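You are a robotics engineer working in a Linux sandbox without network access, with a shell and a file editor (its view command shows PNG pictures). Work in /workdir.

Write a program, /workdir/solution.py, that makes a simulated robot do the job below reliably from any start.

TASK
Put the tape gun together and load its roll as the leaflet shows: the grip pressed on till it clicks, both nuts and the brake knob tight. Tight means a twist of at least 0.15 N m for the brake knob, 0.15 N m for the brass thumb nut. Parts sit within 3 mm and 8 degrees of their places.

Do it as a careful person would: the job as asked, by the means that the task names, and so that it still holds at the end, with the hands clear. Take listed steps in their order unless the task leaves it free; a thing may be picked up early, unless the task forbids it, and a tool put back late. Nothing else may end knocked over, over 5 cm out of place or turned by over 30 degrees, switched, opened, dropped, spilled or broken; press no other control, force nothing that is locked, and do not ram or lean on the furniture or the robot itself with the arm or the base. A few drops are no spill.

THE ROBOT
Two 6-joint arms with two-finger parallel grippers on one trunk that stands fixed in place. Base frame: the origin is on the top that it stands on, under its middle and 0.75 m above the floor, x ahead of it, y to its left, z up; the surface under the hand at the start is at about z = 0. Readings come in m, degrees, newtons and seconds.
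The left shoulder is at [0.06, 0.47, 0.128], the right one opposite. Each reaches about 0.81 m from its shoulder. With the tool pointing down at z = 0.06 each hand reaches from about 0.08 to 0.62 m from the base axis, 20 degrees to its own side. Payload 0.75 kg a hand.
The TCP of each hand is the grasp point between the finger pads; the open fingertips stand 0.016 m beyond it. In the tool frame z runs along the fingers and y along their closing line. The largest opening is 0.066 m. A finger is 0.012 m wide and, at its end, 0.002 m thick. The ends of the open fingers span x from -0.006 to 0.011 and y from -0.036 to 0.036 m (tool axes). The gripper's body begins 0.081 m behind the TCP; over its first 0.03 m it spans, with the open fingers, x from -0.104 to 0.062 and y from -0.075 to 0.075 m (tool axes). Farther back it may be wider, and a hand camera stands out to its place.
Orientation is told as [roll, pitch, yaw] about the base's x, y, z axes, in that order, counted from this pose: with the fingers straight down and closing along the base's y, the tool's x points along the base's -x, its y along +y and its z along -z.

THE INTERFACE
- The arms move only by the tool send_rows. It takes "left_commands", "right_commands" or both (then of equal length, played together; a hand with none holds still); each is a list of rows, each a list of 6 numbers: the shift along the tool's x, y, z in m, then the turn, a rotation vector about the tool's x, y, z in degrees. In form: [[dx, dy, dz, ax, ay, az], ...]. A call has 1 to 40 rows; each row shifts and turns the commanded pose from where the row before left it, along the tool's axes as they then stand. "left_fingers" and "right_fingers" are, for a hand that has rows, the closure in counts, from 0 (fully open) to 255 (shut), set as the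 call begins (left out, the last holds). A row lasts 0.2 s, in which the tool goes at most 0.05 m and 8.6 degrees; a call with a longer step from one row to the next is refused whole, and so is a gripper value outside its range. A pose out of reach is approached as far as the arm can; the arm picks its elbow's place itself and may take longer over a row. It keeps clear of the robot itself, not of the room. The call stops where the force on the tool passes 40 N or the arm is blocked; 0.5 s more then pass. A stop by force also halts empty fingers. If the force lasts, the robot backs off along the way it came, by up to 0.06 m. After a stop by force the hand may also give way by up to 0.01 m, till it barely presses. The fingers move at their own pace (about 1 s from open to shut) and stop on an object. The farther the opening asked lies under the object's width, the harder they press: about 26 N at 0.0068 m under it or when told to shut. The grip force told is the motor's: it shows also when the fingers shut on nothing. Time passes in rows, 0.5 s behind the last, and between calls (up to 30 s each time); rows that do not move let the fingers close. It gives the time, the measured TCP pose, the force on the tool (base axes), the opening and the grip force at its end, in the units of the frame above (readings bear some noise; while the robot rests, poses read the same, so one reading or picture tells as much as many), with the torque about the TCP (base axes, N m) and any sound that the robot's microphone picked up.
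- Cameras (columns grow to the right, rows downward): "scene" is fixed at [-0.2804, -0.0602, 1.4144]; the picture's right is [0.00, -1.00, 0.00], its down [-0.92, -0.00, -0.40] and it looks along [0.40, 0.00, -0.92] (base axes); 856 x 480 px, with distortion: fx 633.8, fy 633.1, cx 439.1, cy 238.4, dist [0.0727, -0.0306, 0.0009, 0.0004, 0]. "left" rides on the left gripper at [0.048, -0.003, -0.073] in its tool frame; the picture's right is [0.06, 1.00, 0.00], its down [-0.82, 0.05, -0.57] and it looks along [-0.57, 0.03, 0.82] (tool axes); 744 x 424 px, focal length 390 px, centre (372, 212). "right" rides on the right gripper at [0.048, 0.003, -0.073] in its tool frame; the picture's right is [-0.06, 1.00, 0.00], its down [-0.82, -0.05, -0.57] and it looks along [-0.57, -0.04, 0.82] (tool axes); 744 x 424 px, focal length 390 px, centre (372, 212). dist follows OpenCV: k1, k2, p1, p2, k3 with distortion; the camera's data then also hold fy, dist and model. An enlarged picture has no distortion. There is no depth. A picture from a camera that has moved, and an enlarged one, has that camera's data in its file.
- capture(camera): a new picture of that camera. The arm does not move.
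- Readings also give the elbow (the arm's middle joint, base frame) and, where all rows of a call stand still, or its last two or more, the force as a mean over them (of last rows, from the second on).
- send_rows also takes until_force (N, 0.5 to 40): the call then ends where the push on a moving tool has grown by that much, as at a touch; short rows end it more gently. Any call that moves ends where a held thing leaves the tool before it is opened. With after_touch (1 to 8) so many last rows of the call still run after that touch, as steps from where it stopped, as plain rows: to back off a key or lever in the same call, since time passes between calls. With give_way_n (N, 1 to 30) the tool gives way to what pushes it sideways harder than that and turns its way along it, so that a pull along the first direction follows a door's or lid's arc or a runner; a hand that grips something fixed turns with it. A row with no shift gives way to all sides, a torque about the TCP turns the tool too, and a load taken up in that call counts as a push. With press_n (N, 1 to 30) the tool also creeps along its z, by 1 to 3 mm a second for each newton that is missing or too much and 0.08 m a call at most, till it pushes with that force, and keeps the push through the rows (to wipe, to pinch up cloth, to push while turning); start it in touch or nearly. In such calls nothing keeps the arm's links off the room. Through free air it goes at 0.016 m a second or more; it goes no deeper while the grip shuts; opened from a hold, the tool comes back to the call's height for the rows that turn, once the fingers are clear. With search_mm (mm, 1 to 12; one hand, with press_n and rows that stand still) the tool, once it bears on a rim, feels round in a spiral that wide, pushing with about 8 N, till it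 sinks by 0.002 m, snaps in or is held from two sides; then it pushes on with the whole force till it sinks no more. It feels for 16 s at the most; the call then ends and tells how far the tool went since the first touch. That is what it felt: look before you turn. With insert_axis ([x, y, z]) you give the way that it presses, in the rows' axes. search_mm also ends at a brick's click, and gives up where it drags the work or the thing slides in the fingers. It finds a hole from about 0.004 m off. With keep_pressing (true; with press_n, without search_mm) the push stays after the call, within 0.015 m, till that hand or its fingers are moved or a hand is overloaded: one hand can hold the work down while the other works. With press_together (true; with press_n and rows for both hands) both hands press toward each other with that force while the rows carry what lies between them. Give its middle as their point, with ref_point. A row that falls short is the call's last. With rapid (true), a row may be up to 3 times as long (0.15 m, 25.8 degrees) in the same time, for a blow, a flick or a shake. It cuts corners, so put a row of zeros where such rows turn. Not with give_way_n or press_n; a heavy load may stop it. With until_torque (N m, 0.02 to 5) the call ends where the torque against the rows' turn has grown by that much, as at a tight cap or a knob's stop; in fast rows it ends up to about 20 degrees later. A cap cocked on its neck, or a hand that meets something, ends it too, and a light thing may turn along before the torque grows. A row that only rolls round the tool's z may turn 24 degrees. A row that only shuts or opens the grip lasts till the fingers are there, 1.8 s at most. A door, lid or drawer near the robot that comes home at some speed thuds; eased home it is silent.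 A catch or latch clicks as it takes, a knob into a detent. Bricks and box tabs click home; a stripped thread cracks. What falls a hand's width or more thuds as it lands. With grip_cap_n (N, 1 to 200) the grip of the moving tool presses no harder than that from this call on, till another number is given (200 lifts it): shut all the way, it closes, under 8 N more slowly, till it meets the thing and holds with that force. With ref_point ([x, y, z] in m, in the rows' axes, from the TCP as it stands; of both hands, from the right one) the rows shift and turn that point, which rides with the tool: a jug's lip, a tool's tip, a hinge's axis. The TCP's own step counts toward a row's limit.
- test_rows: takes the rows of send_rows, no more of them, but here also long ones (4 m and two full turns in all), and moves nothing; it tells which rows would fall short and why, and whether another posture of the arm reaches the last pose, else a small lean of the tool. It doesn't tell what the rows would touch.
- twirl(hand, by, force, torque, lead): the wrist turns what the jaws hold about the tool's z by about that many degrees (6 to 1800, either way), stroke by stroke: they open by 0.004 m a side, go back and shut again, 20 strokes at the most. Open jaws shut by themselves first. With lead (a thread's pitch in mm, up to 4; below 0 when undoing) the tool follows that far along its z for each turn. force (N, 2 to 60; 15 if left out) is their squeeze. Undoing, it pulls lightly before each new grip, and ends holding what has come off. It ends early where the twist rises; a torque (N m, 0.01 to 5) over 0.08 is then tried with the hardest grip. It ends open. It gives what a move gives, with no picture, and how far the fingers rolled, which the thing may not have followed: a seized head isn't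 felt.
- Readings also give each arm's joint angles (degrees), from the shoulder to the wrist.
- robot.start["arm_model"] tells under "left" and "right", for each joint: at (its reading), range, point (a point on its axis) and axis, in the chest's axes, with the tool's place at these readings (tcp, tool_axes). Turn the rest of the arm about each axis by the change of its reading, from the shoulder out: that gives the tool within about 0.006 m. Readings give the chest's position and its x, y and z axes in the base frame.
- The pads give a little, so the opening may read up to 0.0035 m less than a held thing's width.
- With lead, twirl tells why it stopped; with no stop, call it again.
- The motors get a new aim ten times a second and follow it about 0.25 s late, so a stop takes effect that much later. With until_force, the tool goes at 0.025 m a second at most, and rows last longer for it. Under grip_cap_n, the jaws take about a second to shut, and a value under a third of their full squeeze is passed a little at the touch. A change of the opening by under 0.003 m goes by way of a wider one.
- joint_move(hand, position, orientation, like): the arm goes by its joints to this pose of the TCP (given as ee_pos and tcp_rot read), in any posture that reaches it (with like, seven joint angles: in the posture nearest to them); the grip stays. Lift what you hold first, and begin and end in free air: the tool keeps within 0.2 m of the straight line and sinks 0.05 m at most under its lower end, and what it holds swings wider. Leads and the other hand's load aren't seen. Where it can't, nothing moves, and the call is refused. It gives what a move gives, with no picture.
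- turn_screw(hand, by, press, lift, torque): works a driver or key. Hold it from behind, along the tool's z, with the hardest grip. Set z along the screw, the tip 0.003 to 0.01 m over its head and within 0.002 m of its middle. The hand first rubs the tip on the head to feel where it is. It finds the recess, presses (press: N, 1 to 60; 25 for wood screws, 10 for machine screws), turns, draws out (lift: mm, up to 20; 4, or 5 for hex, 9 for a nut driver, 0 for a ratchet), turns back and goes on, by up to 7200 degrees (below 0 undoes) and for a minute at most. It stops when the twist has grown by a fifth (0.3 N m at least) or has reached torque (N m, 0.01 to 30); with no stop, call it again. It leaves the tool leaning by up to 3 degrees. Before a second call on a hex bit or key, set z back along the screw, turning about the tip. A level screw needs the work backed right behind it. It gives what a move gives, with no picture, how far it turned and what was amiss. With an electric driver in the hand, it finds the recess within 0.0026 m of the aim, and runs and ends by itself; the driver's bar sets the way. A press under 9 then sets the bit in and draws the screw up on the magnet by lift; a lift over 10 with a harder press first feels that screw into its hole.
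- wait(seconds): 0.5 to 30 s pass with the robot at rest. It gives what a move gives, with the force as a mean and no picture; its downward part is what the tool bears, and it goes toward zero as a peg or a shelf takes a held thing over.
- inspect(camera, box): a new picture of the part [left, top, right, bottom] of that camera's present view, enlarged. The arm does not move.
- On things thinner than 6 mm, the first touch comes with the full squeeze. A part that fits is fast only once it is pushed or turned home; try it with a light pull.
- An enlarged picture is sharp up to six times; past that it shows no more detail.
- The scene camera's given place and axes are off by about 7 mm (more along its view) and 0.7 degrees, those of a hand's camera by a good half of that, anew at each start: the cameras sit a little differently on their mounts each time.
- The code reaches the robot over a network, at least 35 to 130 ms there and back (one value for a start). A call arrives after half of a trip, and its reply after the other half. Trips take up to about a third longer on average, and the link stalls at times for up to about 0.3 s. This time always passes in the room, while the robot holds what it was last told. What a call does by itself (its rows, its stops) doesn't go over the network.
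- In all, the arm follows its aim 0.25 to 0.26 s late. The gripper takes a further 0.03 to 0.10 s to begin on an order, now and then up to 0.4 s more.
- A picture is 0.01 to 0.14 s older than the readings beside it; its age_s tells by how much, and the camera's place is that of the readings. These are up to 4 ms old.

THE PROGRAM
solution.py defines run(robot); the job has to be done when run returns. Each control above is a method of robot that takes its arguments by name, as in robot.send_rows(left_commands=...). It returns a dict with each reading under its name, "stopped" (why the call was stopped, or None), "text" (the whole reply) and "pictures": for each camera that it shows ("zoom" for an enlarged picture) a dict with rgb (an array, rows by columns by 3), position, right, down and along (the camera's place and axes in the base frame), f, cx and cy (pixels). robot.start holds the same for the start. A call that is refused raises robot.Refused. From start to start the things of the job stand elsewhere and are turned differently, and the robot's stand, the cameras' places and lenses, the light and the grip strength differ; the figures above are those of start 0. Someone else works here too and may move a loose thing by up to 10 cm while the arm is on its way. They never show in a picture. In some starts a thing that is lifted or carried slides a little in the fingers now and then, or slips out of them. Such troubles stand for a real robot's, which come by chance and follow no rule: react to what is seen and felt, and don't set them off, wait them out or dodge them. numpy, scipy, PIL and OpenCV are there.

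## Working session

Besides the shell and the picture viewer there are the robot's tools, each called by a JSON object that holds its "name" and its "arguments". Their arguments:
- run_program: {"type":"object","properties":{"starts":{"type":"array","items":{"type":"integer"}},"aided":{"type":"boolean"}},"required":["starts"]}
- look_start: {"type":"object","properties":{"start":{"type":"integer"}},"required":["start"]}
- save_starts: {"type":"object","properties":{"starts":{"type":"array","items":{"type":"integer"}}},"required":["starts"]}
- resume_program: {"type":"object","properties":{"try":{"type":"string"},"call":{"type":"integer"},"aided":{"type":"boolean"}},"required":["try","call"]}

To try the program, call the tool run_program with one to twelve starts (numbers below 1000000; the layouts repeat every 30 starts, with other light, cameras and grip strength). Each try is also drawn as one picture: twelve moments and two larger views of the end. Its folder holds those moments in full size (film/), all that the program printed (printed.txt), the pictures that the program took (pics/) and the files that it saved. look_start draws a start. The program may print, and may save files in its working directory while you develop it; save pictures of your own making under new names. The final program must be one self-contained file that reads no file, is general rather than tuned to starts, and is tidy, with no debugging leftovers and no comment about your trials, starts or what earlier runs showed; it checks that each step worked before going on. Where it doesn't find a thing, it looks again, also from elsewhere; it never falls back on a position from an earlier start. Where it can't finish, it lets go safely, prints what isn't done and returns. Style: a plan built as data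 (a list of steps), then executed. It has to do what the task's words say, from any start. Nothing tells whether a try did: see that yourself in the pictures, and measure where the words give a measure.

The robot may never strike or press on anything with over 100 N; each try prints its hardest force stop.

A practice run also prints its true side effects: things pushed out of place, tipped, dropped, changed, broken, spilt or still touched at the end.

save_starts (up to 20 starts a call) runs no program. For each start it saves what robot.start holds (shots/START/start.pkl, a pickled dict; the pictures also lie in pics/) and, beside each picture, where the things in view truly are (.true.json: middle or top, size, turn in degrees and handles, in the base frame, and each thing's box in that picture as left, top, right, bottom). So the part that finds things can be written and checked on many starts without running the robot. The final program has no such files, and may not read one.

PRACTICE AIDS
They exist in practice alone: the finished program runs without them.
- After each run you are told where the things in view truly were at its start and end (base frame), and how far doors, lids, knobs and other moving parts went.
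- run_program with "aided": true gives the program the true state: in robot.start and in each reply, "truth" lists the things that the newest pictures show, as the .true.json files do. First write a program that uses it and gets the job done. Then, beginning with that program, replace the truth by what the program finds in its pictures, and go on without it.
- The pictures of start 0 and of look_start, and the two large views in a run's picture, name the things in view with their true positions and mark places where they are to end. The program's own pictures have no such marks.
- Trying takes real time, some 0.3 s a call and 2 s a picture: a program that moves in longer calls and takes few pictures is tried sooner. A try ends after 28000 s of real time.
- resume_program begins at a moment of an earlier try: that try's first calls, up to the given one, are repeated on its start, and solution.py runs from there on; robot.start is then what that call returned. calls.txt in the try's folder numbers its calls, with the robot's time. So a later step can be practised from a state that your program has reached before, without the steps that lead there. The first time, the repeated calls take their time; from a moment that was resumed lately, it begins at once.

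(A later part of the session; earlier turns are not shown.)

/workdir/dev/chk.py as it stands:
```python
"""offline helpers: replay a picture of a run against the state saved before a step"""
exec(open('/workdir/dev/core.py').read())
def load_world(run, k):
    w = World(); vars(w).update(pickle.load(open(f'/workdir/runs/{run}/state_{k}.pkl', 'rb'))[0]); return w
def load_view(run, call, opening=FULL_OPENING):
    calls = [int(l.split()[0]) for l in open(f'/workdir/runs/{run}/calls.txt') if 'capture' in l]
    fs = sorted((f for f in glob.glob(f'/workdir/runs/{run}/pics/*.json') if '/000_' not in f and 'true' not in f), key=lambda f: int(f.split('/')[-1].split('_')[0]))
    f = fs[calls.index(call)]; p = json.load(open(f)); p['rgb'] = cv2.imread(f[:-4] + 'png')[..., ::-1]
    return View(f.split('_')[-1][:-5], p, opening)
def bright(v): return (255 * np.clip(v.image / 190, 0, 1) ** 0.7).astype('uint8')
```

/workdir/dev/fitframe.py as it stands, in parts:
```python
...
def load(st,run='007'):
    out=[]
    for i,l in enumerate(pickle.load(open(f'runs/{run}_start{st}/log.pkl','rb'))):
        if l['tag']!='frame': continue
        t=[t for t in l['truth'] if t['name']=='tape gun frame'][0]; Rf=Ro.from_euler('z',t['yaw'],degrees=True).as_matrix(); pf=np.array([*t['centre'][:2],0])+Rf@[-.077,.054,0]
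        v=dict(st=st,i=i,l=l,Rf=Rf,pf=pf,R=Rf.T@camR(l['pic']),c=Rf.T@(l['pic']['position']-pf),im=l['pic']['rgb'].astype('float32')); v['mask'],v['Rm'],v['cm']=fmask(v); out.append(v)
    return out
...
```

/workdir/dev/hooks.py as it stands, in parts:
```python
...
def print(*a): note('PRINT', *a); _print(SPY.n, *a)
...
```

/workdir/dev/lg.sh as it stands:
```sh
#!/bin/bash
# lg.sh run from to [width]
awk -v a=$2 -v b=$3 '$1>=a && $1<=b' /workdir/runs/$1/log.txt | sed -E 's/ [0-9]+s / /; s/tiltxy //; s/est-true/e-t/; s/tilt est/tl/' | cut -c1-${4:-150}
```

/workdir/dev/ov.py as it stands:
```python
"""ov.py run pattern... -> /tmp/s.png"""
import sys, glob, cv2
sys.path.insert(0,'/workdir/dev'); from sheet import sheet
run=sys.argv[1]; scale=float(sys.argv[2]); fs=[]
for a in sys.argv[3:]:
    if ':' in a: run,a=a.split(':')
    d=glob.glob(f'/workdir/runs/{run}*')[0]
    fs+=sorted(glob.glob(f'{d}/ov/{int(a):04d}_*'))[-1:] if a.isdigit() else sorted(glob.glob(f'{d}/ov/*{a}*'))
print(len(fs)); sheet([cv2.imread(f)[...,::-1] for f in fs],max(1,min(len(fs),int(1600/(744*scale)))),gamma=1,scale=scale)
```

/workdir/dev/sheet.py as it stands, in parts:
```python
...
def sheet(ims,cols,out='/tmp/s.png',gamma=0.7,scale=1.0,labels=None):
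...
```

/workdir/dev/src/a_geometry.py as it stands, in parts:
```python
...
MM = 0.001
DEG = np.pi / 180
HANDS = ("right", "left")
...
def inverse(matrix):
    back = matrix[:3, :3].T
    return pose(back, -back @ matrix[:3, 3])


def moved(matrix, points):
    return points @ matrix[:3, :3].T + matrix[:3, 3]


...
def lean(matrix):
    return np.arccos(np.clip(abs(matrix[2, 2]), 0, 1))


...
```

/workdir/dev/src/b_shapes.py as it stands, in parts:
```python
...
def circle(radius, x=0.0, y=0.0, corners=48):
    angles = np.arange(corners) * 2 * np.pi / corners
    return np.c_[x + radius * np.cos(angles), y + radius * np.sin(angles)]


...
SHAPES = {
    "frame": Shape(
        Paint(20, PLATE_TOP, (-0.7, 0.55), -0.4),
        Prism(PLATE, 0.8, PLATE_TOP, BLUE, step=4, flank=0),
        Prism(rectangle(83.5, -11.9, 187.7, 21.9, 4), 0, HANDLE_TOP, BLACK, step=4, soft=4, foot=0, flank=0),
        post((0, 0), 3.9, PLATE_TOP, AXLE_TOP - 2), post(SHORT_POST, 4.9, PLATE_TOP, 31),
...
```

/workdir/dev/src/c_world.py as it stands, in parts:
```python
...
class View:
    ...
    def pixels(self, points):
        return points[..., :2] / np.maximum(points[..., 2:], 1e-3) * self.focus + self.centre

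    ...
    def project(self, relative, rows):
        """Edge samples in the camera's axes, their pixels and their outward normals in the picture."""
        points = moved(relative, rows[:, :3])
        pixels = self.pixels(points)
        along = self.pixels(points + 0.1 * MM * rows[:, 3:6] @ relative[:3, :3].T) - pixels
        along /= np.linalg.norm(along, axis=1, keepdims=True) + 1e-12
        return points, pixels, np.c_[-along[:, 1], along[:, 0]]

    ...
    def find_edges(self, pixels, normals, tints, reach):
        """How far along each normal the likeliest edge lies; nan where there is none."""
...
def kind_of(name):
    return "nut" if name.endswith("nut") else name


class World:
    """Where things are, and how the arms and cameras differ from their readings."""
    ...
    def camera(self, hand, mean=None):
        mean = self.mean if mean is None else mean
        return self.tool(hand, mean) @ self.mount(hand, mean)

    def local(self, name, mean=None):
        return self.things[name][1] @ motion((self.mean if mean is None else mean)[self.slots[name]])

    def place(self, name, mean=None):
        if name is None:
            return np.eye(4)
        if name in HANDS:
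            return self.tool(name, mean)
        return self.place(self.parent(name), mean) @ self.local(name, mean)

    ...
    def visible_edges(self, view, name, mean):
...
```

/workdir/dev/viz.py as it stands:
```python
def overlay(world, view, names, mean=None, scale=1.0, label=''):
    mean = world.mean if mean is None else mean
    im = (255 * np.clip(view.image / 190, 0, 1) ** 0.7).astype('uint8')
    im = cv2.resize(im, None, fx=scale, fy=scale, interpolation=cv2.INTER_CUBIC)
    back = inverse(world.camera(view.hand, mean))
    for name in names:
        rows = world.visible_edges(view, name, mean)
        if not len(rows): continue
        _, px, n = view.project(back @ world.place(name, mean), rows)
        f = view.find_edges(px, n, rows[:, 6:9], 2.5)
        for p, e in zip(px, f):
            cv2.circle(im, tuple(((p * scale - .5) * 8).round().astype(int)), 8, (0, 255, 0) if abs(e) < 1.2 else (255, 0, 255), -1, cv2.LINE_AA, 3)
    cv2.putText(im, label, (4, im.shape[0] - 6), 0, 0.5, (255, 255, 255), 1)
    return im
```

```bash
cd /workdir && dev/lg.sh 020_start31 293 312 170; echo; dev/lg.sh 020_start31 497 556 170 | grep -v -E "travel|lift|fingers|approach|settle|sink" | head -50; python3 dev/ov.py 020_start31 0.7 298 501 512 554 020_start32:626 637
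```

```text
293 fingers 33.9 -> 33.6 0.1
294 lift 25 z 101.6 push -19.7
295 fingers 66.0 -> 65.9 0.0
296 track right fits 2 frame 0.96/42, grip 0.96/82, press roller 0.99/23, wiper 1.00/15, side bar 0.95/80
296 frame in None [360.9 99.4 -0.] [-0. -0.] yaw -85.9 e-t [1.4 4.8 -0.] tl 0.0 true 0 yaw -86.0
296 side bar in frame [40. -109.4 56.7] [-0.3 0.2] yaw 0.3 e-t [1.3 4.3 -0.3] tl 0.4 true 0 yaw -86.0
296 STEP 9 start the first nut
297 travel right [203.9 -175.7 69.5] yaw -15 floor 100 miss [0.5 -1.3 4.]
298 discover right first nut False 0.58/36 
298 PRINT start the first nut: the first nut is not where it was
301 fingers 77.9 -> 65.9 0.1
302 lift 40 z 110.7 push -18.2
303 fingers 66.0 -> 65.9 0.0
304 travel right [249. 21.8 175.6] yaw 1 floor 101 miss [0.1 0.9 10.9]
305 track right fits 1 frame 0.99/133, grip 1.00/73, guide roller 1.00/21, press roller 0.97/38, wiper 1.00/84, side bar 0.69/79
305 frame in None [360.3 99.4 -0.] [-0. -0.] yaw -85.8 e-t [0.8 4.8 -0.] tl 0.0 true 0 yaw -86.0
305 side bar in frame [39.7 -109.6 57.1] [-0.3 0.4] yaw 0.3 e-t [0.6 4.5 0.1] tl 0.5 true 0 yaw -86.0
306 travel right [171. -166.1 193.8] yaw -0 floor 105 miss [-1.3 -4.6 14.]
307 discover right first nut True 1.00/62 [199.5 -180.9 1.7] e-t [5.5 2.1 -6.3] tl 0.1 true 0 yaw -91.0
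308 travel right [199.5 -180.9 69.5] yaw -15 floor 51 miss [-0.4 -0.1 7.2]
309 discover right first nut True 0.95/59 [198.3 -179.5 8.1] e-t [4.3 3.5 0.1] tl 0.1 true 0 yaw -91.0
310 approach miss [-0.7 -0.2 -3.4] turn [-0.3 0.4 0.2] push -3.8 aside [-1. -0.3] w 65.9 F [1.4 0.9 2.2]
311 track right fits 1 first nut 0.92/57, right 0.92/69
311 first nut in None [198. -179.3 8.6] [-0.2 0.1] yaw -15.0 e-t [4. 3.7 0.6] tl 0.2 true 0 yaw -91.0
312 fingers 36.0 -> 35.9 0.1

497 track left fits 9 frame 1.00/59, grip 1.00/91, side bar 1.00/23, first nut 0.84/52
497 frame in None [368.6 94.8 -0.] [0. 0.] yaw -88.5 e-t [1. 5.9 -0.] tl 0.0 true 0 yaw -89.0
497 first nut in frame [74.9 -71.8 63.1] [-0.3 -0.4] yaw 23.4 e-t [1.9 5. 0.1] tl 0.5 true 0 yaw -113.0
497 STEP 11 start the second nut
501 discover right second nut False 0.61/38 
501 PRINT start the second nut: the second nut is not where it was
508 track right fits 1 frame 0.99/131, grip 0.99/68, guide roller 1.00/19, press roller 0.69/22, wiper 1.00/83, side bar 0.75/73, first nut 0.95/59
508 frame in None [368.6 94.4 -0.] [0. 0.] yaw -88.5 e-t [1. 5.5 -0.] tl 0.0 true 0 yaw -89.0
508 first nut in frame [75. -71.8 62.7] [-0.3 -0.5] yaw 23.4 e-t [1.9 4.5 -0.3] tl 0.6 true 0 yaw -113.0
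510 discover right second nut True 1.00/62 [199.7 -230.8 0.8] e-t [5.7 2.2 -7.2] tl 0.1 true 0 yaw -91.0
510 discover right knob True 0.98/63 [196. -286.6 9.3] e-t [5. 3.4 1.3] tl 0.0 true 0 yaw -91.0
512 discover right second nut False 0.55/34 
512 PRINT start the second nut: the second nut is not where it was
519 track right fits 1 frame 0.99/130, grip 0.99/66, guide roller 1.00/19, press roller 0.94/31, wiper 1.00/84, side bar 0.74/73, first nut 0.95/59
519 frame in None [368.6 94.4 -0.] [0. 0.] yaw -88.5 e-t [1. 5.5 -0.] tl 0.0 true 0 yaw -89.0
519 first nut in frame [75. -71.8 62.7] [-0.4 -0.6] yaw 23.4 e-t [1.9 4.5 -0.3] tl 0.7 true 0 yaw -113.0
521 discover right second nut True 1.00/62 [199.4 -230.6 2.6] e-t [5.4 2.4 -5.4] tl 0.1 true 0 yaw -91.0
523 discover right second nut True 0.95/59 [197.6 -229.1 9.3] e-t [3.6 3.9 1.3] tl 0.1 true 0 yaw -91.0
525 track right fits 1 second nut 0.97/60, right 0.80/60
525 second nut in None [197.7 -229.1 9.] [-0.2 0.1] yaw -15.0 e-t [3.7 3.9 1.] tl 0.2 true 0 yaw -91.0
530 track right fits 1 second nut 0.90/56
530 second nut in None [197.6 -229.1 8.8] [-0.2 0.2] yaw -15.0 e-t [3.6 3.9 0.8] tl 0.3 true 0 yaw -91.0
540 track right fits 1 second nut 0.87/40
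540 second nut in right [-0.2 -0.1 20.2] [-0.6 0.3] yaw -0.1 e-t [3.6 4.3 1.5] tl 1.3 true 1 yaw -90.0
554 discover left second nut False 0.65/40 
554 PRINT start the second nut: the second nut is not where it was
6
```

View /tmp/s.png

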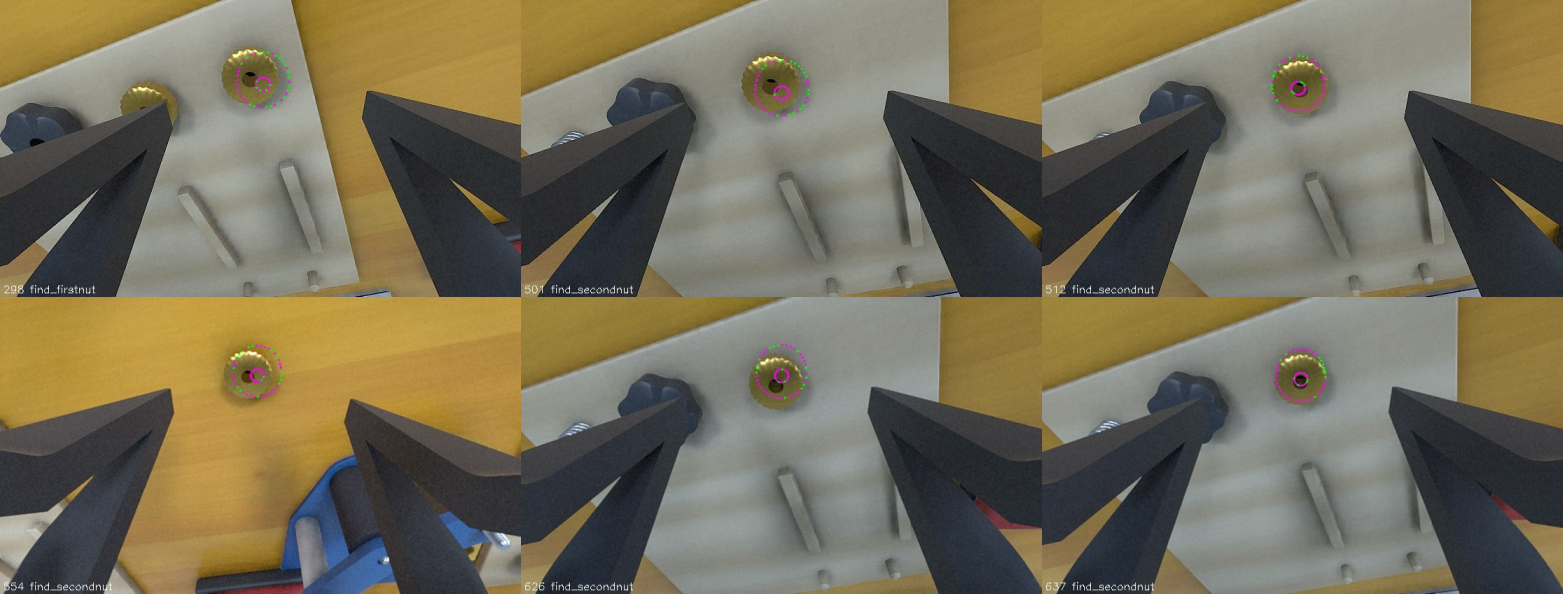

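```bash
cd /workdir && cat dev/core.py; cat dev/fitshape.py | head -60; cat > /tmp/a.py <<'E'
exec(open('/workdir/dev/chk.py').read())
def recs(run):
    out=[]
    with open(f'/workdir/runs/{run}/rec.pkl','rb') as f:
        while True:
            try: out.append(pickle.load(f))
            except EOFError: return out
ims=[]
for run,call in (('020_start31',298),('020_start31',501),('020_start31',512),('020_start31',554),('020_start32',626),('020_start32',637),('020_start39',292),('020_start40',516)):
    v=load_view(run,call); im=bright(v)
    ims.append(cv2.resize(im[60:190,300:430],None,fx=3,fy=3,interpolation=cv2.INTER_CUBIC))
cv2.imwrite('/tmp/s.png',np.vstack([np.hstack(ims[:4]),np.hstack(ims[4:])])[...,::-1])
E
python3 /tmp/a.py
```

```text
import glob, pickle, json, os, sys, time
for _f in sorted(glob.glob('/workdir/dev/src/*.py')) + ['/workdir/dev/viz.py']: exec(compile(open(_f).read(), _f, 'exec'))
sys.path.insert(0, '/workdir/dev')
from sheet import sheet
np.set_printoptions(precision=2, suppress=True, linewidth=200)
def read_pose(r, h): return pose(Rotation.from_euler('xyz', r[h + '_tcp_rot'], degrees=True).as_matrix(), r[h + '_ee_pos']) @ DOWN
TRUE = {'tape gun frame': ('frame', (-77, 54)), 'red grip shell': ('grip', (0, 0)), 'white guide roller': ('guide roller', (0, 0)), 'black press roller': ('press roller', (0, 0)), 'yellow tape wiper': ('wiper', (11, 0)), 'blue side bar': ('side bar', (5, -10)), 'brass thumb nut': ('nut', (0, 0)), 'green brake washer': ('washer', (0, 0)), 'orange roll hub': ('hub', (0, 0)), 'brown tape roll': ('roll', (0, 0)), 'white retaining disc': ('disc', (0, 0)), 'brake spring': ('spring', (0, 0)), 'brake knob': ('knob', (0, 0))}
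def truth_poses(truth):
    out = {}
    for t in truth:
        if t['name'] in TRUE:
            n, o = TRUE[t['name']]
            if n == 'nut': n = 'second nut' if 'first nut' in out else 'first nut'
            out[n] = upright((*t['centre'][:2], t['foot_top_z'][0]), t['yaw'] * DEG) @ shift(o[0] * MM, o[1] * MM)
    return out
exec(open('/workdir/dev/core.py').read())
from scipy.optimize import minimize
R=pickle.load(open('/tmp/rec.pkl','rb')); LL={st:pickle.load(open(f'/workdir/runs/007_start{st}/log.pkl','rb')) for st in (17,24,9)}
TT={}
for st,L in LL.items():
    TT[st]={}
    for l in L:
        tp=truth_poses(l['truth'])
        if 'second nut' not in tp: tp.pop('first nut',None)
        TT[st].update(tp)
def fitshape(name,make,p0,maxd=.24,nv=6,z0=None,show=True,reach=3):
    V=[]
    for k,st in enumerate(LL):
        c=[(np.linalg.norm(r[5][name][:3,3]-r[4][:3,3]),r) for r in R if r[0]==st and name in r[5] and len(r[6][name])>20]
        c.sort(key=lambda x:x[0])
        for d,r in c[:nv]:
            if d<maxd:
                v=View(r[3],LL[st][r[1]]['pic'],.066); P=r[5][name].copy(); T=TT[st][name]
                P=upright((*P[:2,3],T[2,3]),heading(P)); V.append((k,v,inverse(r[4])@P))
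    n=len(p0)
    fing=[pl for f in V[0][1].fingers for pl in (f.planes,f.root)]; mount=pose(np.array([[0,1,0],[-.82,0,-.57],[-.57,0,.82]]).T,(.048,0,-.073))
    def each(x):
        S=make(*x[:n])
        for k,v,rel in V:
            o=x[n+3*k:n+3*k+3]; rel=rel@upright((o[0]*MM,o[1]*MM,0),o[2]*DEG); eye=inverse(rel)[:3,3]
            rows=S.edges(eye); rows=rows[~blocked(S.solids,eye,rows[:,:3],-.5*MM,-.3*MM)]
            pts,px,nn=v.project(rel,rows); ok=v.holds(px)&~blocked(fing,mount[:3,3],moved(mount,pts),3*MM,3*MM)
            yield v,rel,px[ok],np.nan_to_num(v.find_edges(px[ok],nn[ok],rows[ok,6:9],reach),nan=reach)
    def cost(x): 
        e=np.concatenate([e for *_,e in each(x)]); return np.mean(e**2/(e**2+.8))+1e-4*np.sum((x[:n]-p0)**2)
    x=np.r_[p0,np.zeros(9)]; c=cost(x); print(name,len(V),'start',c)
    for step in (1,.5,.25,.12):
        for rep in range(4):
            better=False
            for i in range(len(x)):
                for s in (step,-step):
                    y=x.copy(); y[i]+=s
                    try: cy=cost(y)
                    except Exception: continue
                    if cy<c: x,c,better=y,cy,True; break
            if not better: break
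    print(name,c,x[:n],x[n:]); ims=[]
    for v,rel,px,e in list(each(x))[::max(1,len(V)//6)][:6]:
        p=(px.max(0)+px.min(0))/2; k=110/np.abs(px-p).max(); im=(255*np.clip(v.image/190,0,1)**.7).astype('uint8')
        im=cv2.warpAffine(im,np.array([[k,0,125-k*(p[0]-.5)],[0,k,125-k*(p[1]-.5)]]),(250,250),flags=cv2.INTER_CUBIC)
        for q,ee in zip(px,e): cv2.circle(im,tuple((((q-p)*k+125)*8).round().astype(int)),8,(0,255,0) if abs(ee)<1 else (255,0,255),-1,cv2.LINE_AA,3)
        ims.append(im)
    return ims
```

View /tmp/s.png

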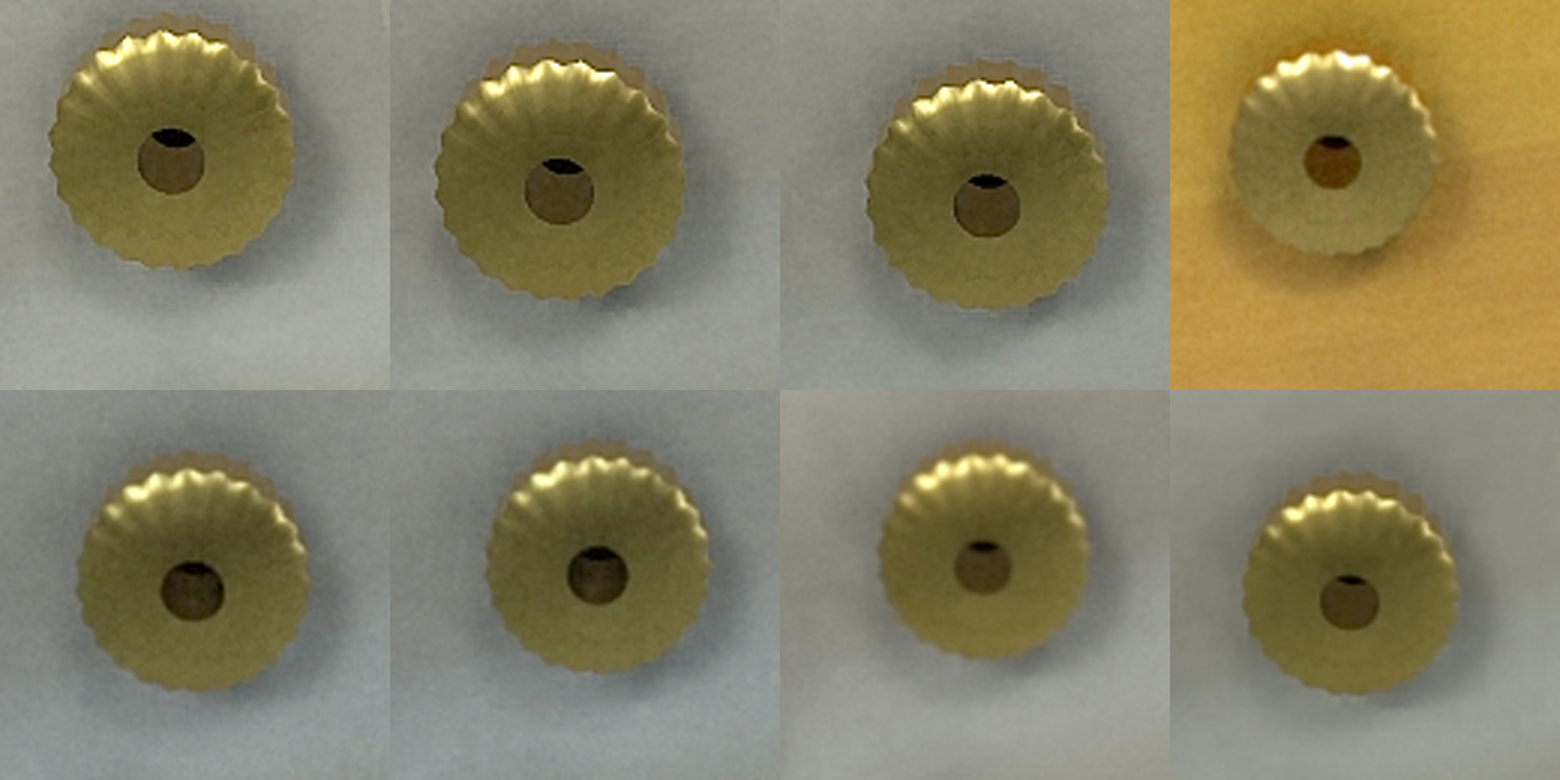

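```bash
cd /workdir && df -h . | tail -1; dev/lg.sh 020_start32 515 532 190 | grep -v -E "lift|fingers|approach|settle|sink"| tail -22; python3 dev/ov.py 020_start32 0.7 527 528 530 020_start36:458 460 020_start40:454; grep -n "^52[0-9] .*track" runs/020_start32/log.txt | cut -c1-60
```

```text
/dev/vda        252G  3.9G   78G   5% /
523 travel right [220. -360. 240.] yaw -0 floor 61 miss [0.5 1.7 8.3]
525 travel left [218.3 1.1 162.9] yaw -10 floor 102 miss [0.3 0.1 2.5]
527 travel left [219. 38.4 177.7] yaw -55 floor 102 miss [-0.7 2.4 18.5]
529 travel left [233.8 -15.8 206.8] yaw 25 floor 102 miss [1.3 -1. 8.1]
530 PRINT tighten the first nut: the first nut does not show on the frame
0Traceback (most recent call last):
  File "/workdir/dev/ov.py", line 9, in <module>
    print(len(fs)); sheet([cv2.imread(f)[...,::-1] for f in fs],max(1,min(len(fs),int(1600/(744*scale)))),gamma=1,scale=scale)
                    ~~~~~^^^^^^^^^^^^^^^^^^^^^^^^^^^^^^^^^^^^^^^^^^^^^^^^^^^^^^^^^^^^^^^^^^^^^^^^^^^^^^^^^^^^^^^^^^^^^^^^^^^^^
  File "/workdir/dev/sheet.py", line 4, in sheet
    h=max(i.shape[0] for i in ims); w=max(i.shape[1] for i in ims)
ValueError: max() iterable argument is empty
```

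```bash
cd /workdir && dev/lg.sh 020_start32 350 530 170 | grep -E "frame in|roll|SNUG|STEP|track" | cut -c1-125 | tail -52
```

```text
426 frame in None [329. 66. 0.] [-0. 0.1] yaw -95.4 e-t [9.5 -0. 0.] tl 0.1 true 0 yaw -95.0
427 roll -285 of -285 wrist -135 twist -0.02 F [-1. 0.9 -0.3] w 37.6
429 roll 285 of 285 wrist 150 twist 0.02 F [0.3 4. -0.1] w 22.4
431 track left fits 2 frame 0.96/33, guide roller 1.00/34, press roller 1.00/28, side bar 0.94/80, first nut 0.85/53
431 frame in None [328.4 67.5 0.] [-0. 0.1] yaw -95.3 e-t [8.9 0.5 0.] tl 0.1 true 0 yaw -95.0
432 roll -285 of -285 wrist -135 twist 0.02 F [0.4 2. -0.8] w 37.3
440 roll 285 of 285 wrist 150 twist 0.03 F [-0.9 2.5 -0.6] w 22.8
442 track left fits 2 frame 0.96/31, guide roller 1.00/32, press roller 0.91/26, side bar 0.68/56, first nut 0.90/56
442 frame in None [329.2 67.3 0.] [-0. 0.1] yaw -95.5 e-t [9.7 -0.7 0.] tl 0.1 true 0 yaw -95.0
443 roll -285 of -285 wrist -135 twist -0.04 F [2.1 -3.5 0.1] w 37.0
451 roll 114 of 285 wrist -21 twist 0.02 F [-0.6 2.3 -5.6] w 22.4
453 track left fits 2 frame 0.98/41, grip 0.89/71, side bar 0.88/23, first nut 0.89/55
453 frame in None [330.8 67.4 0.] [-0. 0.1] yaw -95.2 e-t [9.3 1.4 0.] tl 0.1 true 0 yaw -95.0
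454 roll -19 of -19 wrist -40 twist -0.03 F [-0.2 1.9 -3.] w 37.3
461 roll 3 of 3 wrist -37 twist 0.11 F [-0.8 3. 0.5] w 23.1
462 roll 3 of 3 wrist -34 twist 0.11 F [-1.2 1.2 3.3] w 23.1
463 roll 3 of 3 wrist -31 twist 0.10 F [-0.2 2.6 1.6] w 23.1
464 roll 3 of 3 wrist -28 twist 0.08 F [-0.7 0.9 3.] w 22.8
465 roll 3 of 3 wrist -25 twist 0.02 F [-0.7 1.3 3.] w 22.8
465 SNUG first nut net 0.07 friction 0.04
467 track left fits 2 frame 0.96/40, grip 0.91/79, side bar 0.81/21, first nut 0.94/58
467 frame in None [333.1 66.2 0.] [-0. 0.1] yaw -96.8 e-t [9.3 1.3 0.] tl 0.1 true 0 yaw -96.0
468 roll -110 of -110 wrist -135 twist -0.03 F [-1.9 4.7 0.1] w 37.0
475 roll 3 of 285 wrist -132 twist 0.00 F [-0.2 1.2 -5.1] w 22.4
477 track left fits 2 frame 0.99/76, grip 0.97/35, guide roller 1.00/33, press roller 0.77/18, ~side bar 0.00/0, first nut 0.
477 frame in None [332.6 67.5 0.] [-0. 0.1] yaw -95.8 e-t [7.8 0.6 0.] tl 0.1 true 0 yaw -96.0
478 roll 92 of 92 wrist -40 twist 0.01 F [-0.1 -0.8 -1.4] w 37.3
482 roll 3 of 3 wrist -37 twist 0.18 F [1.6 -1.3 0.] w 22.4
483 roll 3 of 3 wrist -34 twist 0.19 F [0.2 -0.7 0.6] w 22.4
484 roll 3 of 3 wrist -31 twist 0.16 F [-0.5 3.7 0.1] w 22.8
485 roll 3 of 3 wrist -28 twist 0.20 F [0.8 1. 1.2] w 22.8
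486 roll 3 of 3 wrist -25 twist 0.18 F [-0.4 2.6 -0.4] w 22.8
487 roll 3 of 3 wrist -22 twist 0.15 F [1. -0.3 -0.2] w 23.1
488 roll 3 of 3 wrist -19 twist 0.14 F [0. 0.7 0.8] w 23.1
489 roll 3 of 3 wrist -16 twist 0.09 F [1.8 -2.2 -0.1] w 22.8
489 SNUG first nut net 0.16 friction 0.04
492 roll -24 of -24 wrist -40 twist 0.00 F [0. 0.6 0.1] w 37.0
494 roll 3 of 3 wrist -37 twist 0.09 F [1. -1.2 -0.3] w 22.4
495 roll 3 of 3 wrist -34 twist 0.13 F [0.6 -0.2 -0.6] w 22.4
496 roll 3 of 3 wrist -31 twist 0.16 F [0.8 0. 0.3] w 22.4
497 roll 3 of 3 wrist -28 twist 0.18 F [-0.2 0.1 -0.9] w 22.4
498 roll 3 of 3 wrist -25 twist 0.17 F [0.3 0.3 -0.8] w 22.4
499 roll 3 of 3 wrist -22 twist 0.12 F [0.5 -0.5 -0.6] w 22.4
500 roll 3 of 3 wrist -19 twist 0.08 F [0.7 -0.4 0.6] w 22.4
500 SNUG first nut net 0.14 friction 0.04
503 roll -21 of -21 wrist -40 twist 0.00 F [0.9 -0.5 -0.2] w 37.3
509 roll 3 of 3 wrist -37 twist 0.12 F [0.6 -2.2 5.6] w 21.8
510 roll 3 of 3 wrist -34 twist 0.11 F [0.2 -1.7 9.2] w 21.8
511 roll 3 of 3 wrist -31 twist 0.23 F [-0.3 -1.9 7.7] w 21.5
512 roll 3 of 3 wrist -28 twist 0.24 F [-1.8 2.1 0.5] w 21.5
513 roll 3 of 3 wrist -25 twist 0.30 F [0.3 1.1 3.2] w 21.5
513 SNUG first nut net 0.26 friction 0.04
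```

```bash
cd /workdir && dev/lg.sh 020_start32 362 385 170 | grep -v "side bar in" | cut -c1-150; cat > /tmp/a.py <<'E'
exec(open('/workdir/dev/chk.py').read())
run='020_start32'
calls = [int(l.split()[0]) for l in open(f'/workdir/runs/{run}/calls.txt') if 'capture' in l]
print([c for c in calls if 360<c<535])
sheet([bright(load_view(run,c)) for c in (453,477,491,502,522,526)],3,gamma=1,scale=0.7)
E
python3 /tmp/a.py
```

```text
367 sink miss [0.1 -0.1 -7.1] turn [0.1 0.1 -0.1] push -2.7 aside [3. 3.5] w 22.4 F [-2. -5. 6.6]
367 LOWERED first nut height 7.1
370 fingers 32.4 -> 32.3 0.1
372 lift 28 z 111.3 push -26.0
373 fingers 66.0 -> 66.0 0.0
374 track right fits 2 frame 1.00/23, grip 0.99/71, ~guide roller 1.00/13, side bar 0.85/23, first nut 0.94/58
374 frame in None [325.5 68.5 0.] [-0. 0.] yaw -94.5 e-t [9.2 0.5 0.] tl 0.0 true 0 yaw -94.0
374 wiper in frame [-4.7 -113.4 4.8] [0.1 -0.] yaw 0.5 e-t [8.4 2. 0.8] tl 0.1 true 0 yaw -93.0
374 STEP 10 tighten the first nut
375 travel right [320.9 -110.4 84.] yaw -94 floor 108 miss [2.6 1.7 2.4]
376 track right fits 2 ~frame 0.00/0, grip 1.00/54
376 frame in None [325.7 68.2 0.] [-0. 0.] yaw -94.6 e-t [9.4 0.1 0.] tl 0.0 true 0 yaw -94.0
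376 wiper in frame [-4.7 -113.4 4.8] [0.1 -0.] yaw 0.5 e-t [8.6 2. 0.8] tl 0.1 true 0 yaw -93.0
377 approach miss [-0.8 -0. 0.1] turn [0.3 0.1 0.1] push -2.4 aside [1.8 1.7] w 59.1 F [1.3 1.1 2.]
380 sink miss [-1.1 0.3 -5.6] turn [-0.3 0.1 0.1] push -3.4 aside [0. 1.3] w 59.1 F [0.1 1.6 1.6]
381 track right fits 2 ~frame 0.00/0, grip 0.95/42
381 frame in None [325.9 67.8 0.] [-0. 0.] yaw -94.6 e-t [9.6 -0.2 0.] tl 0.0 true 0 yaw -94.0
381 wiper in frame [-4.7 -113.4 4.8] [0.1 -0.] yaw 0.5 e-t [8.8 1.6 0.7] tl 0.1 true 0 yaw -93.0
[374, 376, 381, 389, 396, 401, 407, 414, 421, 426, 431, 442, 453, 467, 477, 491, 502, 522, 526, 528, 530]
```

View /tmp/s.png

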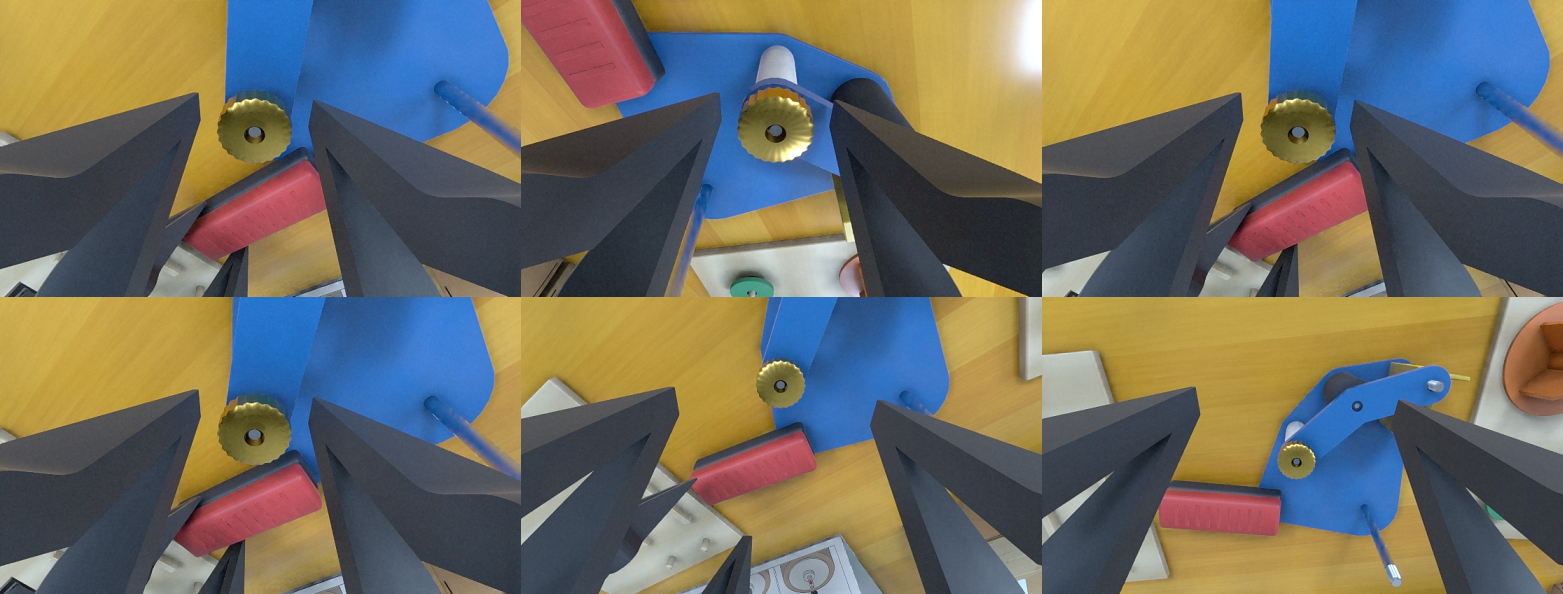

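```bash
cd /workdir && for s in 32 36 40 31 34; do echo == $s; grep -E "frame in None|SNUG|STEP 1[0-4]|PRINT" runs/020_start$s/log.txt | awk '/frame in None/{y=$NF; if (y!=last) printf "%s:%s ", $1, y; last=y; next} {printf "\n%s\n", substr($0,1,70)}' | grep -v "^$" | head -32 | cut -c1-220; done
```

```text
== 32
7:-93.0 
199 303s PRINT put the wiper on: the wiper has slipped in the fingers
214 333s PRINT put the wiper on: the wiper is not where it was
318:-94.0 
374 557s STEP 10 tighten the first nut
421:-95.0 
465 743s SNUG first nut net 0.07 friction 0.04
467:-96.0 
489 774s SNUG first nut net 0.16 friction 0.04
500 788s SNUG first nut net 0.14 friction 0.04
513 808s SNUG first nut net 0.26 friction 0.04
530 838s PRINT tighten the first nut: the first nut does not show on t
535:-102.0 
575 908s SNUG first nut net 0.04 friction 0.05
577:-103.0 
596 933s SNUG first nut net 0.15 friction 0.05
610 954s SNUG first nut net 0.20 friction 0.05
619:-107.0 
623 974s STEP 11 start the second nut
626 980s PRINT start the second nut: the second nut is not where it wa
637 997s PRINT start the second nut: the second nut is not where it wa
648 1014s PRINT start the second nut: the second nut is not where it w
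659 1031s PRINT start the second nut: the second nut is not where it w
739:-108.0 
739 1148s STEP 12 tighten the second nut
801:-109.0 807:-108.0 
820 1322s SNUG second nut net 0.08 friction 0.04
833 1341s SNUG second nut net 0.12 friction 0.04
835:-109.0 
841 1349s SNUG second nut net 0.13 friction 0.04
856 1365s SNUG second nut net 0.16 friction 0.04
858:-110.0 
== 36
7:-88.0 
330 473s STEP 10 tighten the first nut
371:-89.0 379:-90.0 394:-91.0 401:-92.0 
429 667s SNUG first nut net 0.16 friction 0.04
443 685s SNUG first nut net 0.27 friction 0.04
460 716s PRINT tighten the first nut: the first nut does not show on t
465:-101.0 503:-99.0 
516 807s SNUG first nut net 0.19 friction 0.05
533 839s PRINT tighten the first nut: the first nut does not show on t
538:-106.0 574:-104.0 
591 931s SNUG first nut net 0.18 friction 0.05
593:-109.0 
606 950s SNUG first nut net 0.19 friction 0.05
615:-111.0 
615 961s STEP 11 start the second nut
686 1062s STEP 12 tighten the second nut
738:-112.0 745:-113.0 766:-114.0 
779 1266s SNUG second nut net 0.19 friction 0.04
788:-115.0 
788 1276s STEP 13 put the brake washer on
842 1352s STEP 14 put the hub on
870 1390s PRINT put the hub on: no hand can take the hub to its seat
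910 1445s PRINT put the hub on: no hand can take the hub to its seat
949 1494s PRINT put the hub on: no hand can take the hub to its seat
983 1530s PRINT put the hub on: no hand can take the hub to its seat
1018 1566s PRINT put the hub on: no hand can take the hub to its seat
1056 1612s PRINT put the hub on: no hand can take the hub to its seat
1056 1612s PRINT GAVE UP at 14 put the hub on
== 40
7:-89.0 
35 95s PRINT press the grip on: the grip is not where it was
341 534s STEP 10 tighten the first nut
379:-90.0 393:-91.0 401:-92.0 406:-94.0 413:-96.0 423:-93.0 
437 740s SNUG first nut net 0.26 friction 0.04
454 772s PRINT tighten the first nut: the first nut does not show on t
459:-100.0 495:-98.0 
503 857s SNUG first nut net 0.27 friction 0.05
512:-104.0 
512 868s STEP 11 start the second nut
516 881s PRINT start the second nut: the second nut is not where it wa
527 899s PRINT start the second nut: the second nut is not where it wa
596 990s STEP 12 tighten the second nut
629:-103.0 637:-104.0 674:-105.0 
685 1196s SNUG second nut net 0.29 friction 0.03
694 1207s STEP 13 put the brake washer on
740 1273s STEP 14 put the hub on
1069 1762s PRINT start the brake knob: the knob does not go onto its p
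1200:-106.0 1238:-107.0 
1250 2111s SNUG knob net 0.26 friction 0.04
1265 2136s PRINT done, t 2136 first nut twist 0.26 first nut twist 0.2
== 31
9:-87.0 78:-86.0 257:-87.0 296:-86.0 
298 472s PRINT start the first nut: the first nut is not where it was
370:-87.0 
399 611s STEP 10 tighten the first nut
465:-88.0 471:-86.0 
487 792s SNUG first nut net 0.22 friction 0.04
497:-89.0 
497 803s STEP 11 start the second nut
501 815s PRINT start the second nut: the second nut is not where it wa
512 832s PRINT start the second nut: the second nut is not where it wa
554 895s PRINT start the second nut: the second nut is not where it wa
614 996s STEP 12 tighten the second nut
683:-90.0 
697 1171s SNUG second nut net 0.21 friction 0.04
707:-91.0 
707 1183s STEP 13 put the brake washer on
759 1252s STEP 14 put the hub on
949 1511s PRINT put the brake spring on: the spring is not where it wa
1040 1653s PRINT put the brake spring on: the spring is off its seat
1048 1671s PRINT put the brake spring on: the spring is not where it w
1210 1965s SNUG knob net 0.27 friction 0.03
1220:-92.0 
1226 1988s PRINT done, t 1988 first nut twist 0.22 second nut twist 0.
== 34
7:-94.0 125:-93.0 165:-94.0 
323 488s STEP 10 tighten the first nut
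383:-93.0 410:-92.0 
423 697s SNUG first nut net 0.18 friction 0.03
425:-94.0 
431 708s SNUG first nut net 0.25 friction 0.03
440:-95.0 
440 719s STEP 11 start the second nut
522 833s STEP 12 tighten the second nut
596 999s SNUG second nut net 0.13 friction 0.05
605 1009s SNUG second nut net 0.18 friction 0.05
615 1023s SNUG second nut net 0.25 friction 0.05
624 1034s STEP 13 put the brake washer on
668:-94.0 
668 1088s STEP 14 put the hub on
776:-93.0 
836 1316s PRINT put the brake spring on: the spring is not where it wa
1057:-92.0 1074:-90.0 
1086 1758s SNUG knob net 0.34 friction 0.04
1095:-92.0 
1101 1781s PRINT done, t 1781 first nut twist 0.18 first nut twist 0.2
```

```bash
cd /workdir && dev/lg.sh 020_start33 640 1002 170 | grep -E "frame in None|PRINT|STEP|LOWERED|!" | awk '/frame in None/{k=$5" "$6" "$NF; if ($NF!=last || n++%6==0) print substr($0,1,120); last=$NF; next} {print substr($0,1,120)}' | head -60
```

```text
642 frame in None [325.4 70.8 -0.] [0. 0.] yaw -84.6 e-t [0.8 -2.5 -0.] tl 0.0 true 0 yaw -84.0
642 STEP 14 put the hub on
658 PRINT put the hub on: the hub has slipped in the fingers
659 ! send_rows stopped in row 1 (left hand): the held thing left the tool; the commanded pose is now the measured one [
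666 frame in None [326.1 71.4 -0.] [0. 0.] yaw -84.0 e-t [1.4 -1.9 -0.] tl 0.0 true 0 yaw -84.0
728 LOWERED hub height 0.3
734 frame in None [326.6 71.7 -0.] [0. 0.] yaw -84.1 e-t [0.9 -1.5 -0.] tl 0.0 true 0 yaw -84.0
734 STEP 15 load the roll
754 PRINT load the roll: the roll has slipped in the fingers
755 ! send_rows stopped in row 2 (left hand): the held thing left the tool; the commanded pose is now the measured one [
792 frame in None [326.7 71.4 -0.] [0. 0.] yaw -84.2 e-t [1. -1.8 -0.] tl 0.0 true 0 yaw -84.0
815 LOWERED roll height 0.5
821 STEP 16 put the retaining disc on
823 PRINT put the retaining disc on: the disc is not where it was
835 frame in None [307.5 149.7 -0.] [0. 0.] yaw -60.8 e-t [0.6 -0.8 -0.] tl 0.0 true 0 yaw -61.0
866 LOWERED disc height 0.2
872 STEP 17 put the brake spring on
926 frame in None [308.2 149.8 -0.] [0.1 0.] yaw -60.9 e-t [1.3 -1.8 -0.] tl 0.1 true 0 yaw -61.0
942 LOWERED spring height -1.4
950 STEP 18 start the brake knob
1001 PRINT start the brake knob: the frame is not where it was
```

```bash
cd /workdir && dev/lg.sh 020_start33 815 836 175; sed -n '816,826p' runs/020_start33/calls.txt | cut -c1-200; python3 dev/ov.py 020_start33 0.7 821 823 835 926 950 1001
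```

```text
815 sink miss [0.4 -0.7 -0.5] turn [-0.3 0.1 -0.2] push -31.6 aside [3.4 -7.6] w 16.1 F [0.6 0.4 7.2]
815 LOWERED roll height 0.5
817 fingers 26.1 -> 26.0 0.2
819 lift 35 z 95.9 push -44.3
820 fingers 66.0 -> 66.0 0.2
821 track left fits 2 frame 1.00/19, grip 0.92/50, hub 0.85/15, roll 0.95/94
821 frame in None [326. 71.4 -0.] [0. 0.] yaw -83.9 e-t [0.3 -1.8 -0.] tl 0.0 true 0 yaw -84.0
821 roll in frame [-0.8 -0.2 11.4] [-0.1 0.2] yaw -105.0 e-t [0.7 -0.8 0.4] tl 0.3 true 0 yaw -89.0
821 STEP 16 put the retaining disc on
822 travel left [240.3 338.9 71.9] yaw -15 floor 121 miss [4.5 -5. 11.3]
823 discover left disc False 1.00/72 
823 PRINT put the retaining disc on: the disc is not where it was
825 fingers 78.0 -> 66.0 0.2
826 lift 40 z 104.6 push -20.1
827 fingers 66.0 -> 66.0 0.1
829 travel left [220. 360. 240.] yaw -0 floor 52 miss [0.8 -0.7 17.]
830 travel right [222.1 13.6 172.] yaw 0 floor 101 miss [1.7 5.3 12.]
831 find FAILED
832 travel right [200.8 48.1 225.9] yaw -35 floor 103 miss [0.2 -0.1 35.8]
833 find FAILED
834 travel right [175.2 -11. 215.6] yaw 20 floor 103 miss [-0.6 -2.6 28.2]
835 track right fits 37 frame 0.99/61, grip 0.92/84, guide roller 1.00/24, ~press roller 0.43/14, wiper 0.89/15, side bar 0.61/44, first nut 0.84/52, hub 0.91/21, roll 1.00/11
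835 frame in None [307.5 149.7 -0.] [0. 0.] yaw -60.8 e-t [0.6 -0.8 -0.] tl 0.0 true 0 yaw -61.0
835 roll in frame [-0.7 -0.1 11.5] [-0. 0.1] yaw -105.0 e-t [0.1 -0.7 0.5] tl 0.1 true 0 yaw -80.0
836 travel right [220. -360. 240.] yaw -0 floor 90 miss [-2.2 -3.3 10.9]
816 1277.9 s send_rows
817 1279.7 s send_rows
818 1281.1 s send_rows
819 1282.0 s send_rows
820 1283.4 s send_rows
821 1283.5 s capture
822 1288.1 s send_rows
823 1288.2 s capture
824 1289.4 s send_rows
825 1290.2 s send_rows
826 1291.9 s send_rows
6
```

View /tmp/s.png

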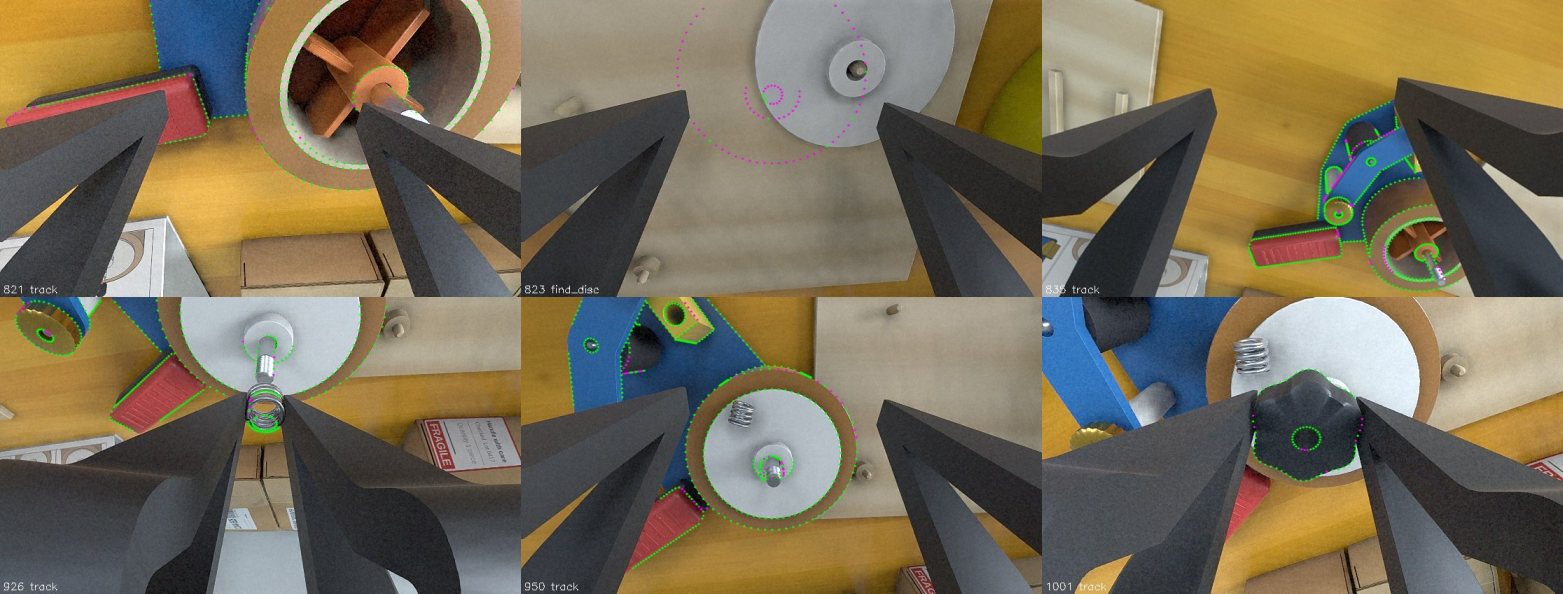

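```bash
cd /workdir && grep -h "lift 35" runs/020_*/log.txt | tr '\n' ';' | cut -c1-500; echo; cat >> dev/chk.py <<'E'
def recs(run):
    out = []
    with open(f'/workdir/runs/{run}/rec.pkl', 'rb') as f:
        while True:
            try: out.append(pickle.load(f))
            except EOFError: return out
def rec_world(r):
    w = World(); vars(w).update(r[4]); w.spread = np.zeros((len(w.mean),) * 2); return w
def crop(w, v, name, half=16, size=190, dots=True, label=''):
    rel = inverse(w.camera(v.hand)) @ w.place(name); c = moved(rel, np.array([[0, 0, SHAPES[kind_of(name)].height / 2]]))[0]
    p = v.pixels(c); k = size / 2 / (half * MM * v.focus / c[2])
    im = cv2.warpAffine(bright(v), np.array([[k, 0, size / 2 - k * (p[0] - .5)], [0, k, size / 2 - k * (p[1] - .5)]]), (size, size), flags=cv2.INTER_CUBIC)
    rows = w.visible_edges(v, name, w.mean)
    if dots and len(rows):
        _, px, n = v.project(rel, rows); f = v.find_edges(px, n, rows[:, 6:9], 2.5)
        for q, e in zip(px, f): cv2.circle(im, tuple((((q - p) * k + size / 2) * 8).round().astype(int)), 8, (0, 255, 0) if abs(e) < 1.2 else (255, 0, 255), -1, cv2.LINE_AA, 3)
    cv2.putText(im, label, (2, size - 4), 0, 0.4, (255, 255, 255), 1); return im
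def grid(ims, n):
    ims = ims + [ims[0] * 0] * (-len(ims) % n); cv2.imwrite('/tmp/s.png', np.vstack([np.hstack(ims[i:i + n]) for i in range(0, len(ims), n)])[..., ::-1])
E
cat > /tmp/a.py <<'E'
exec(open('/workdir/dev/chk.py').read())
ims=[]
for s in (30,31,33,34,40,41):
    run=f'020_start{s}'; R=[r for r in recs(run) if r[3][:1]==['spring'] and r[4]['things']['spring'][0] in HANDS]
    for r in (R[:3]+R[-2:] if len(R)>5 else R)[:5]:
        w=rec_world(r); v=load_view(run,r[0],r[2]); L=w.local('spring')
        ims.append(crop(w,v,'spring',label=f'{s}:{r[0]} x{L[0,3]/MM:.1f} z{L[2,3]/MM:.1f} t{lean(L)/DEG:.0f} w{r[2]/MM:.1f}',size=200))
    ims+= [ims[0]*0]*(-len(ims)%4) if len(R)<4 else []
grid(ims,8)
E
python3 /tmp/a.py
```

```text
884 1492s lift 35 z 112.3 push -17.4;873 1403s lift 35 z 94.6 push -27.3;819 1282s lift 35 z 95.9 push -44.3;774 1232s lift 35 z 91.3 push -27.5;848 1423s lift 35 z 96.8 push -21.6;760 1198s lift 35 z 96.1 push -21.6;
```

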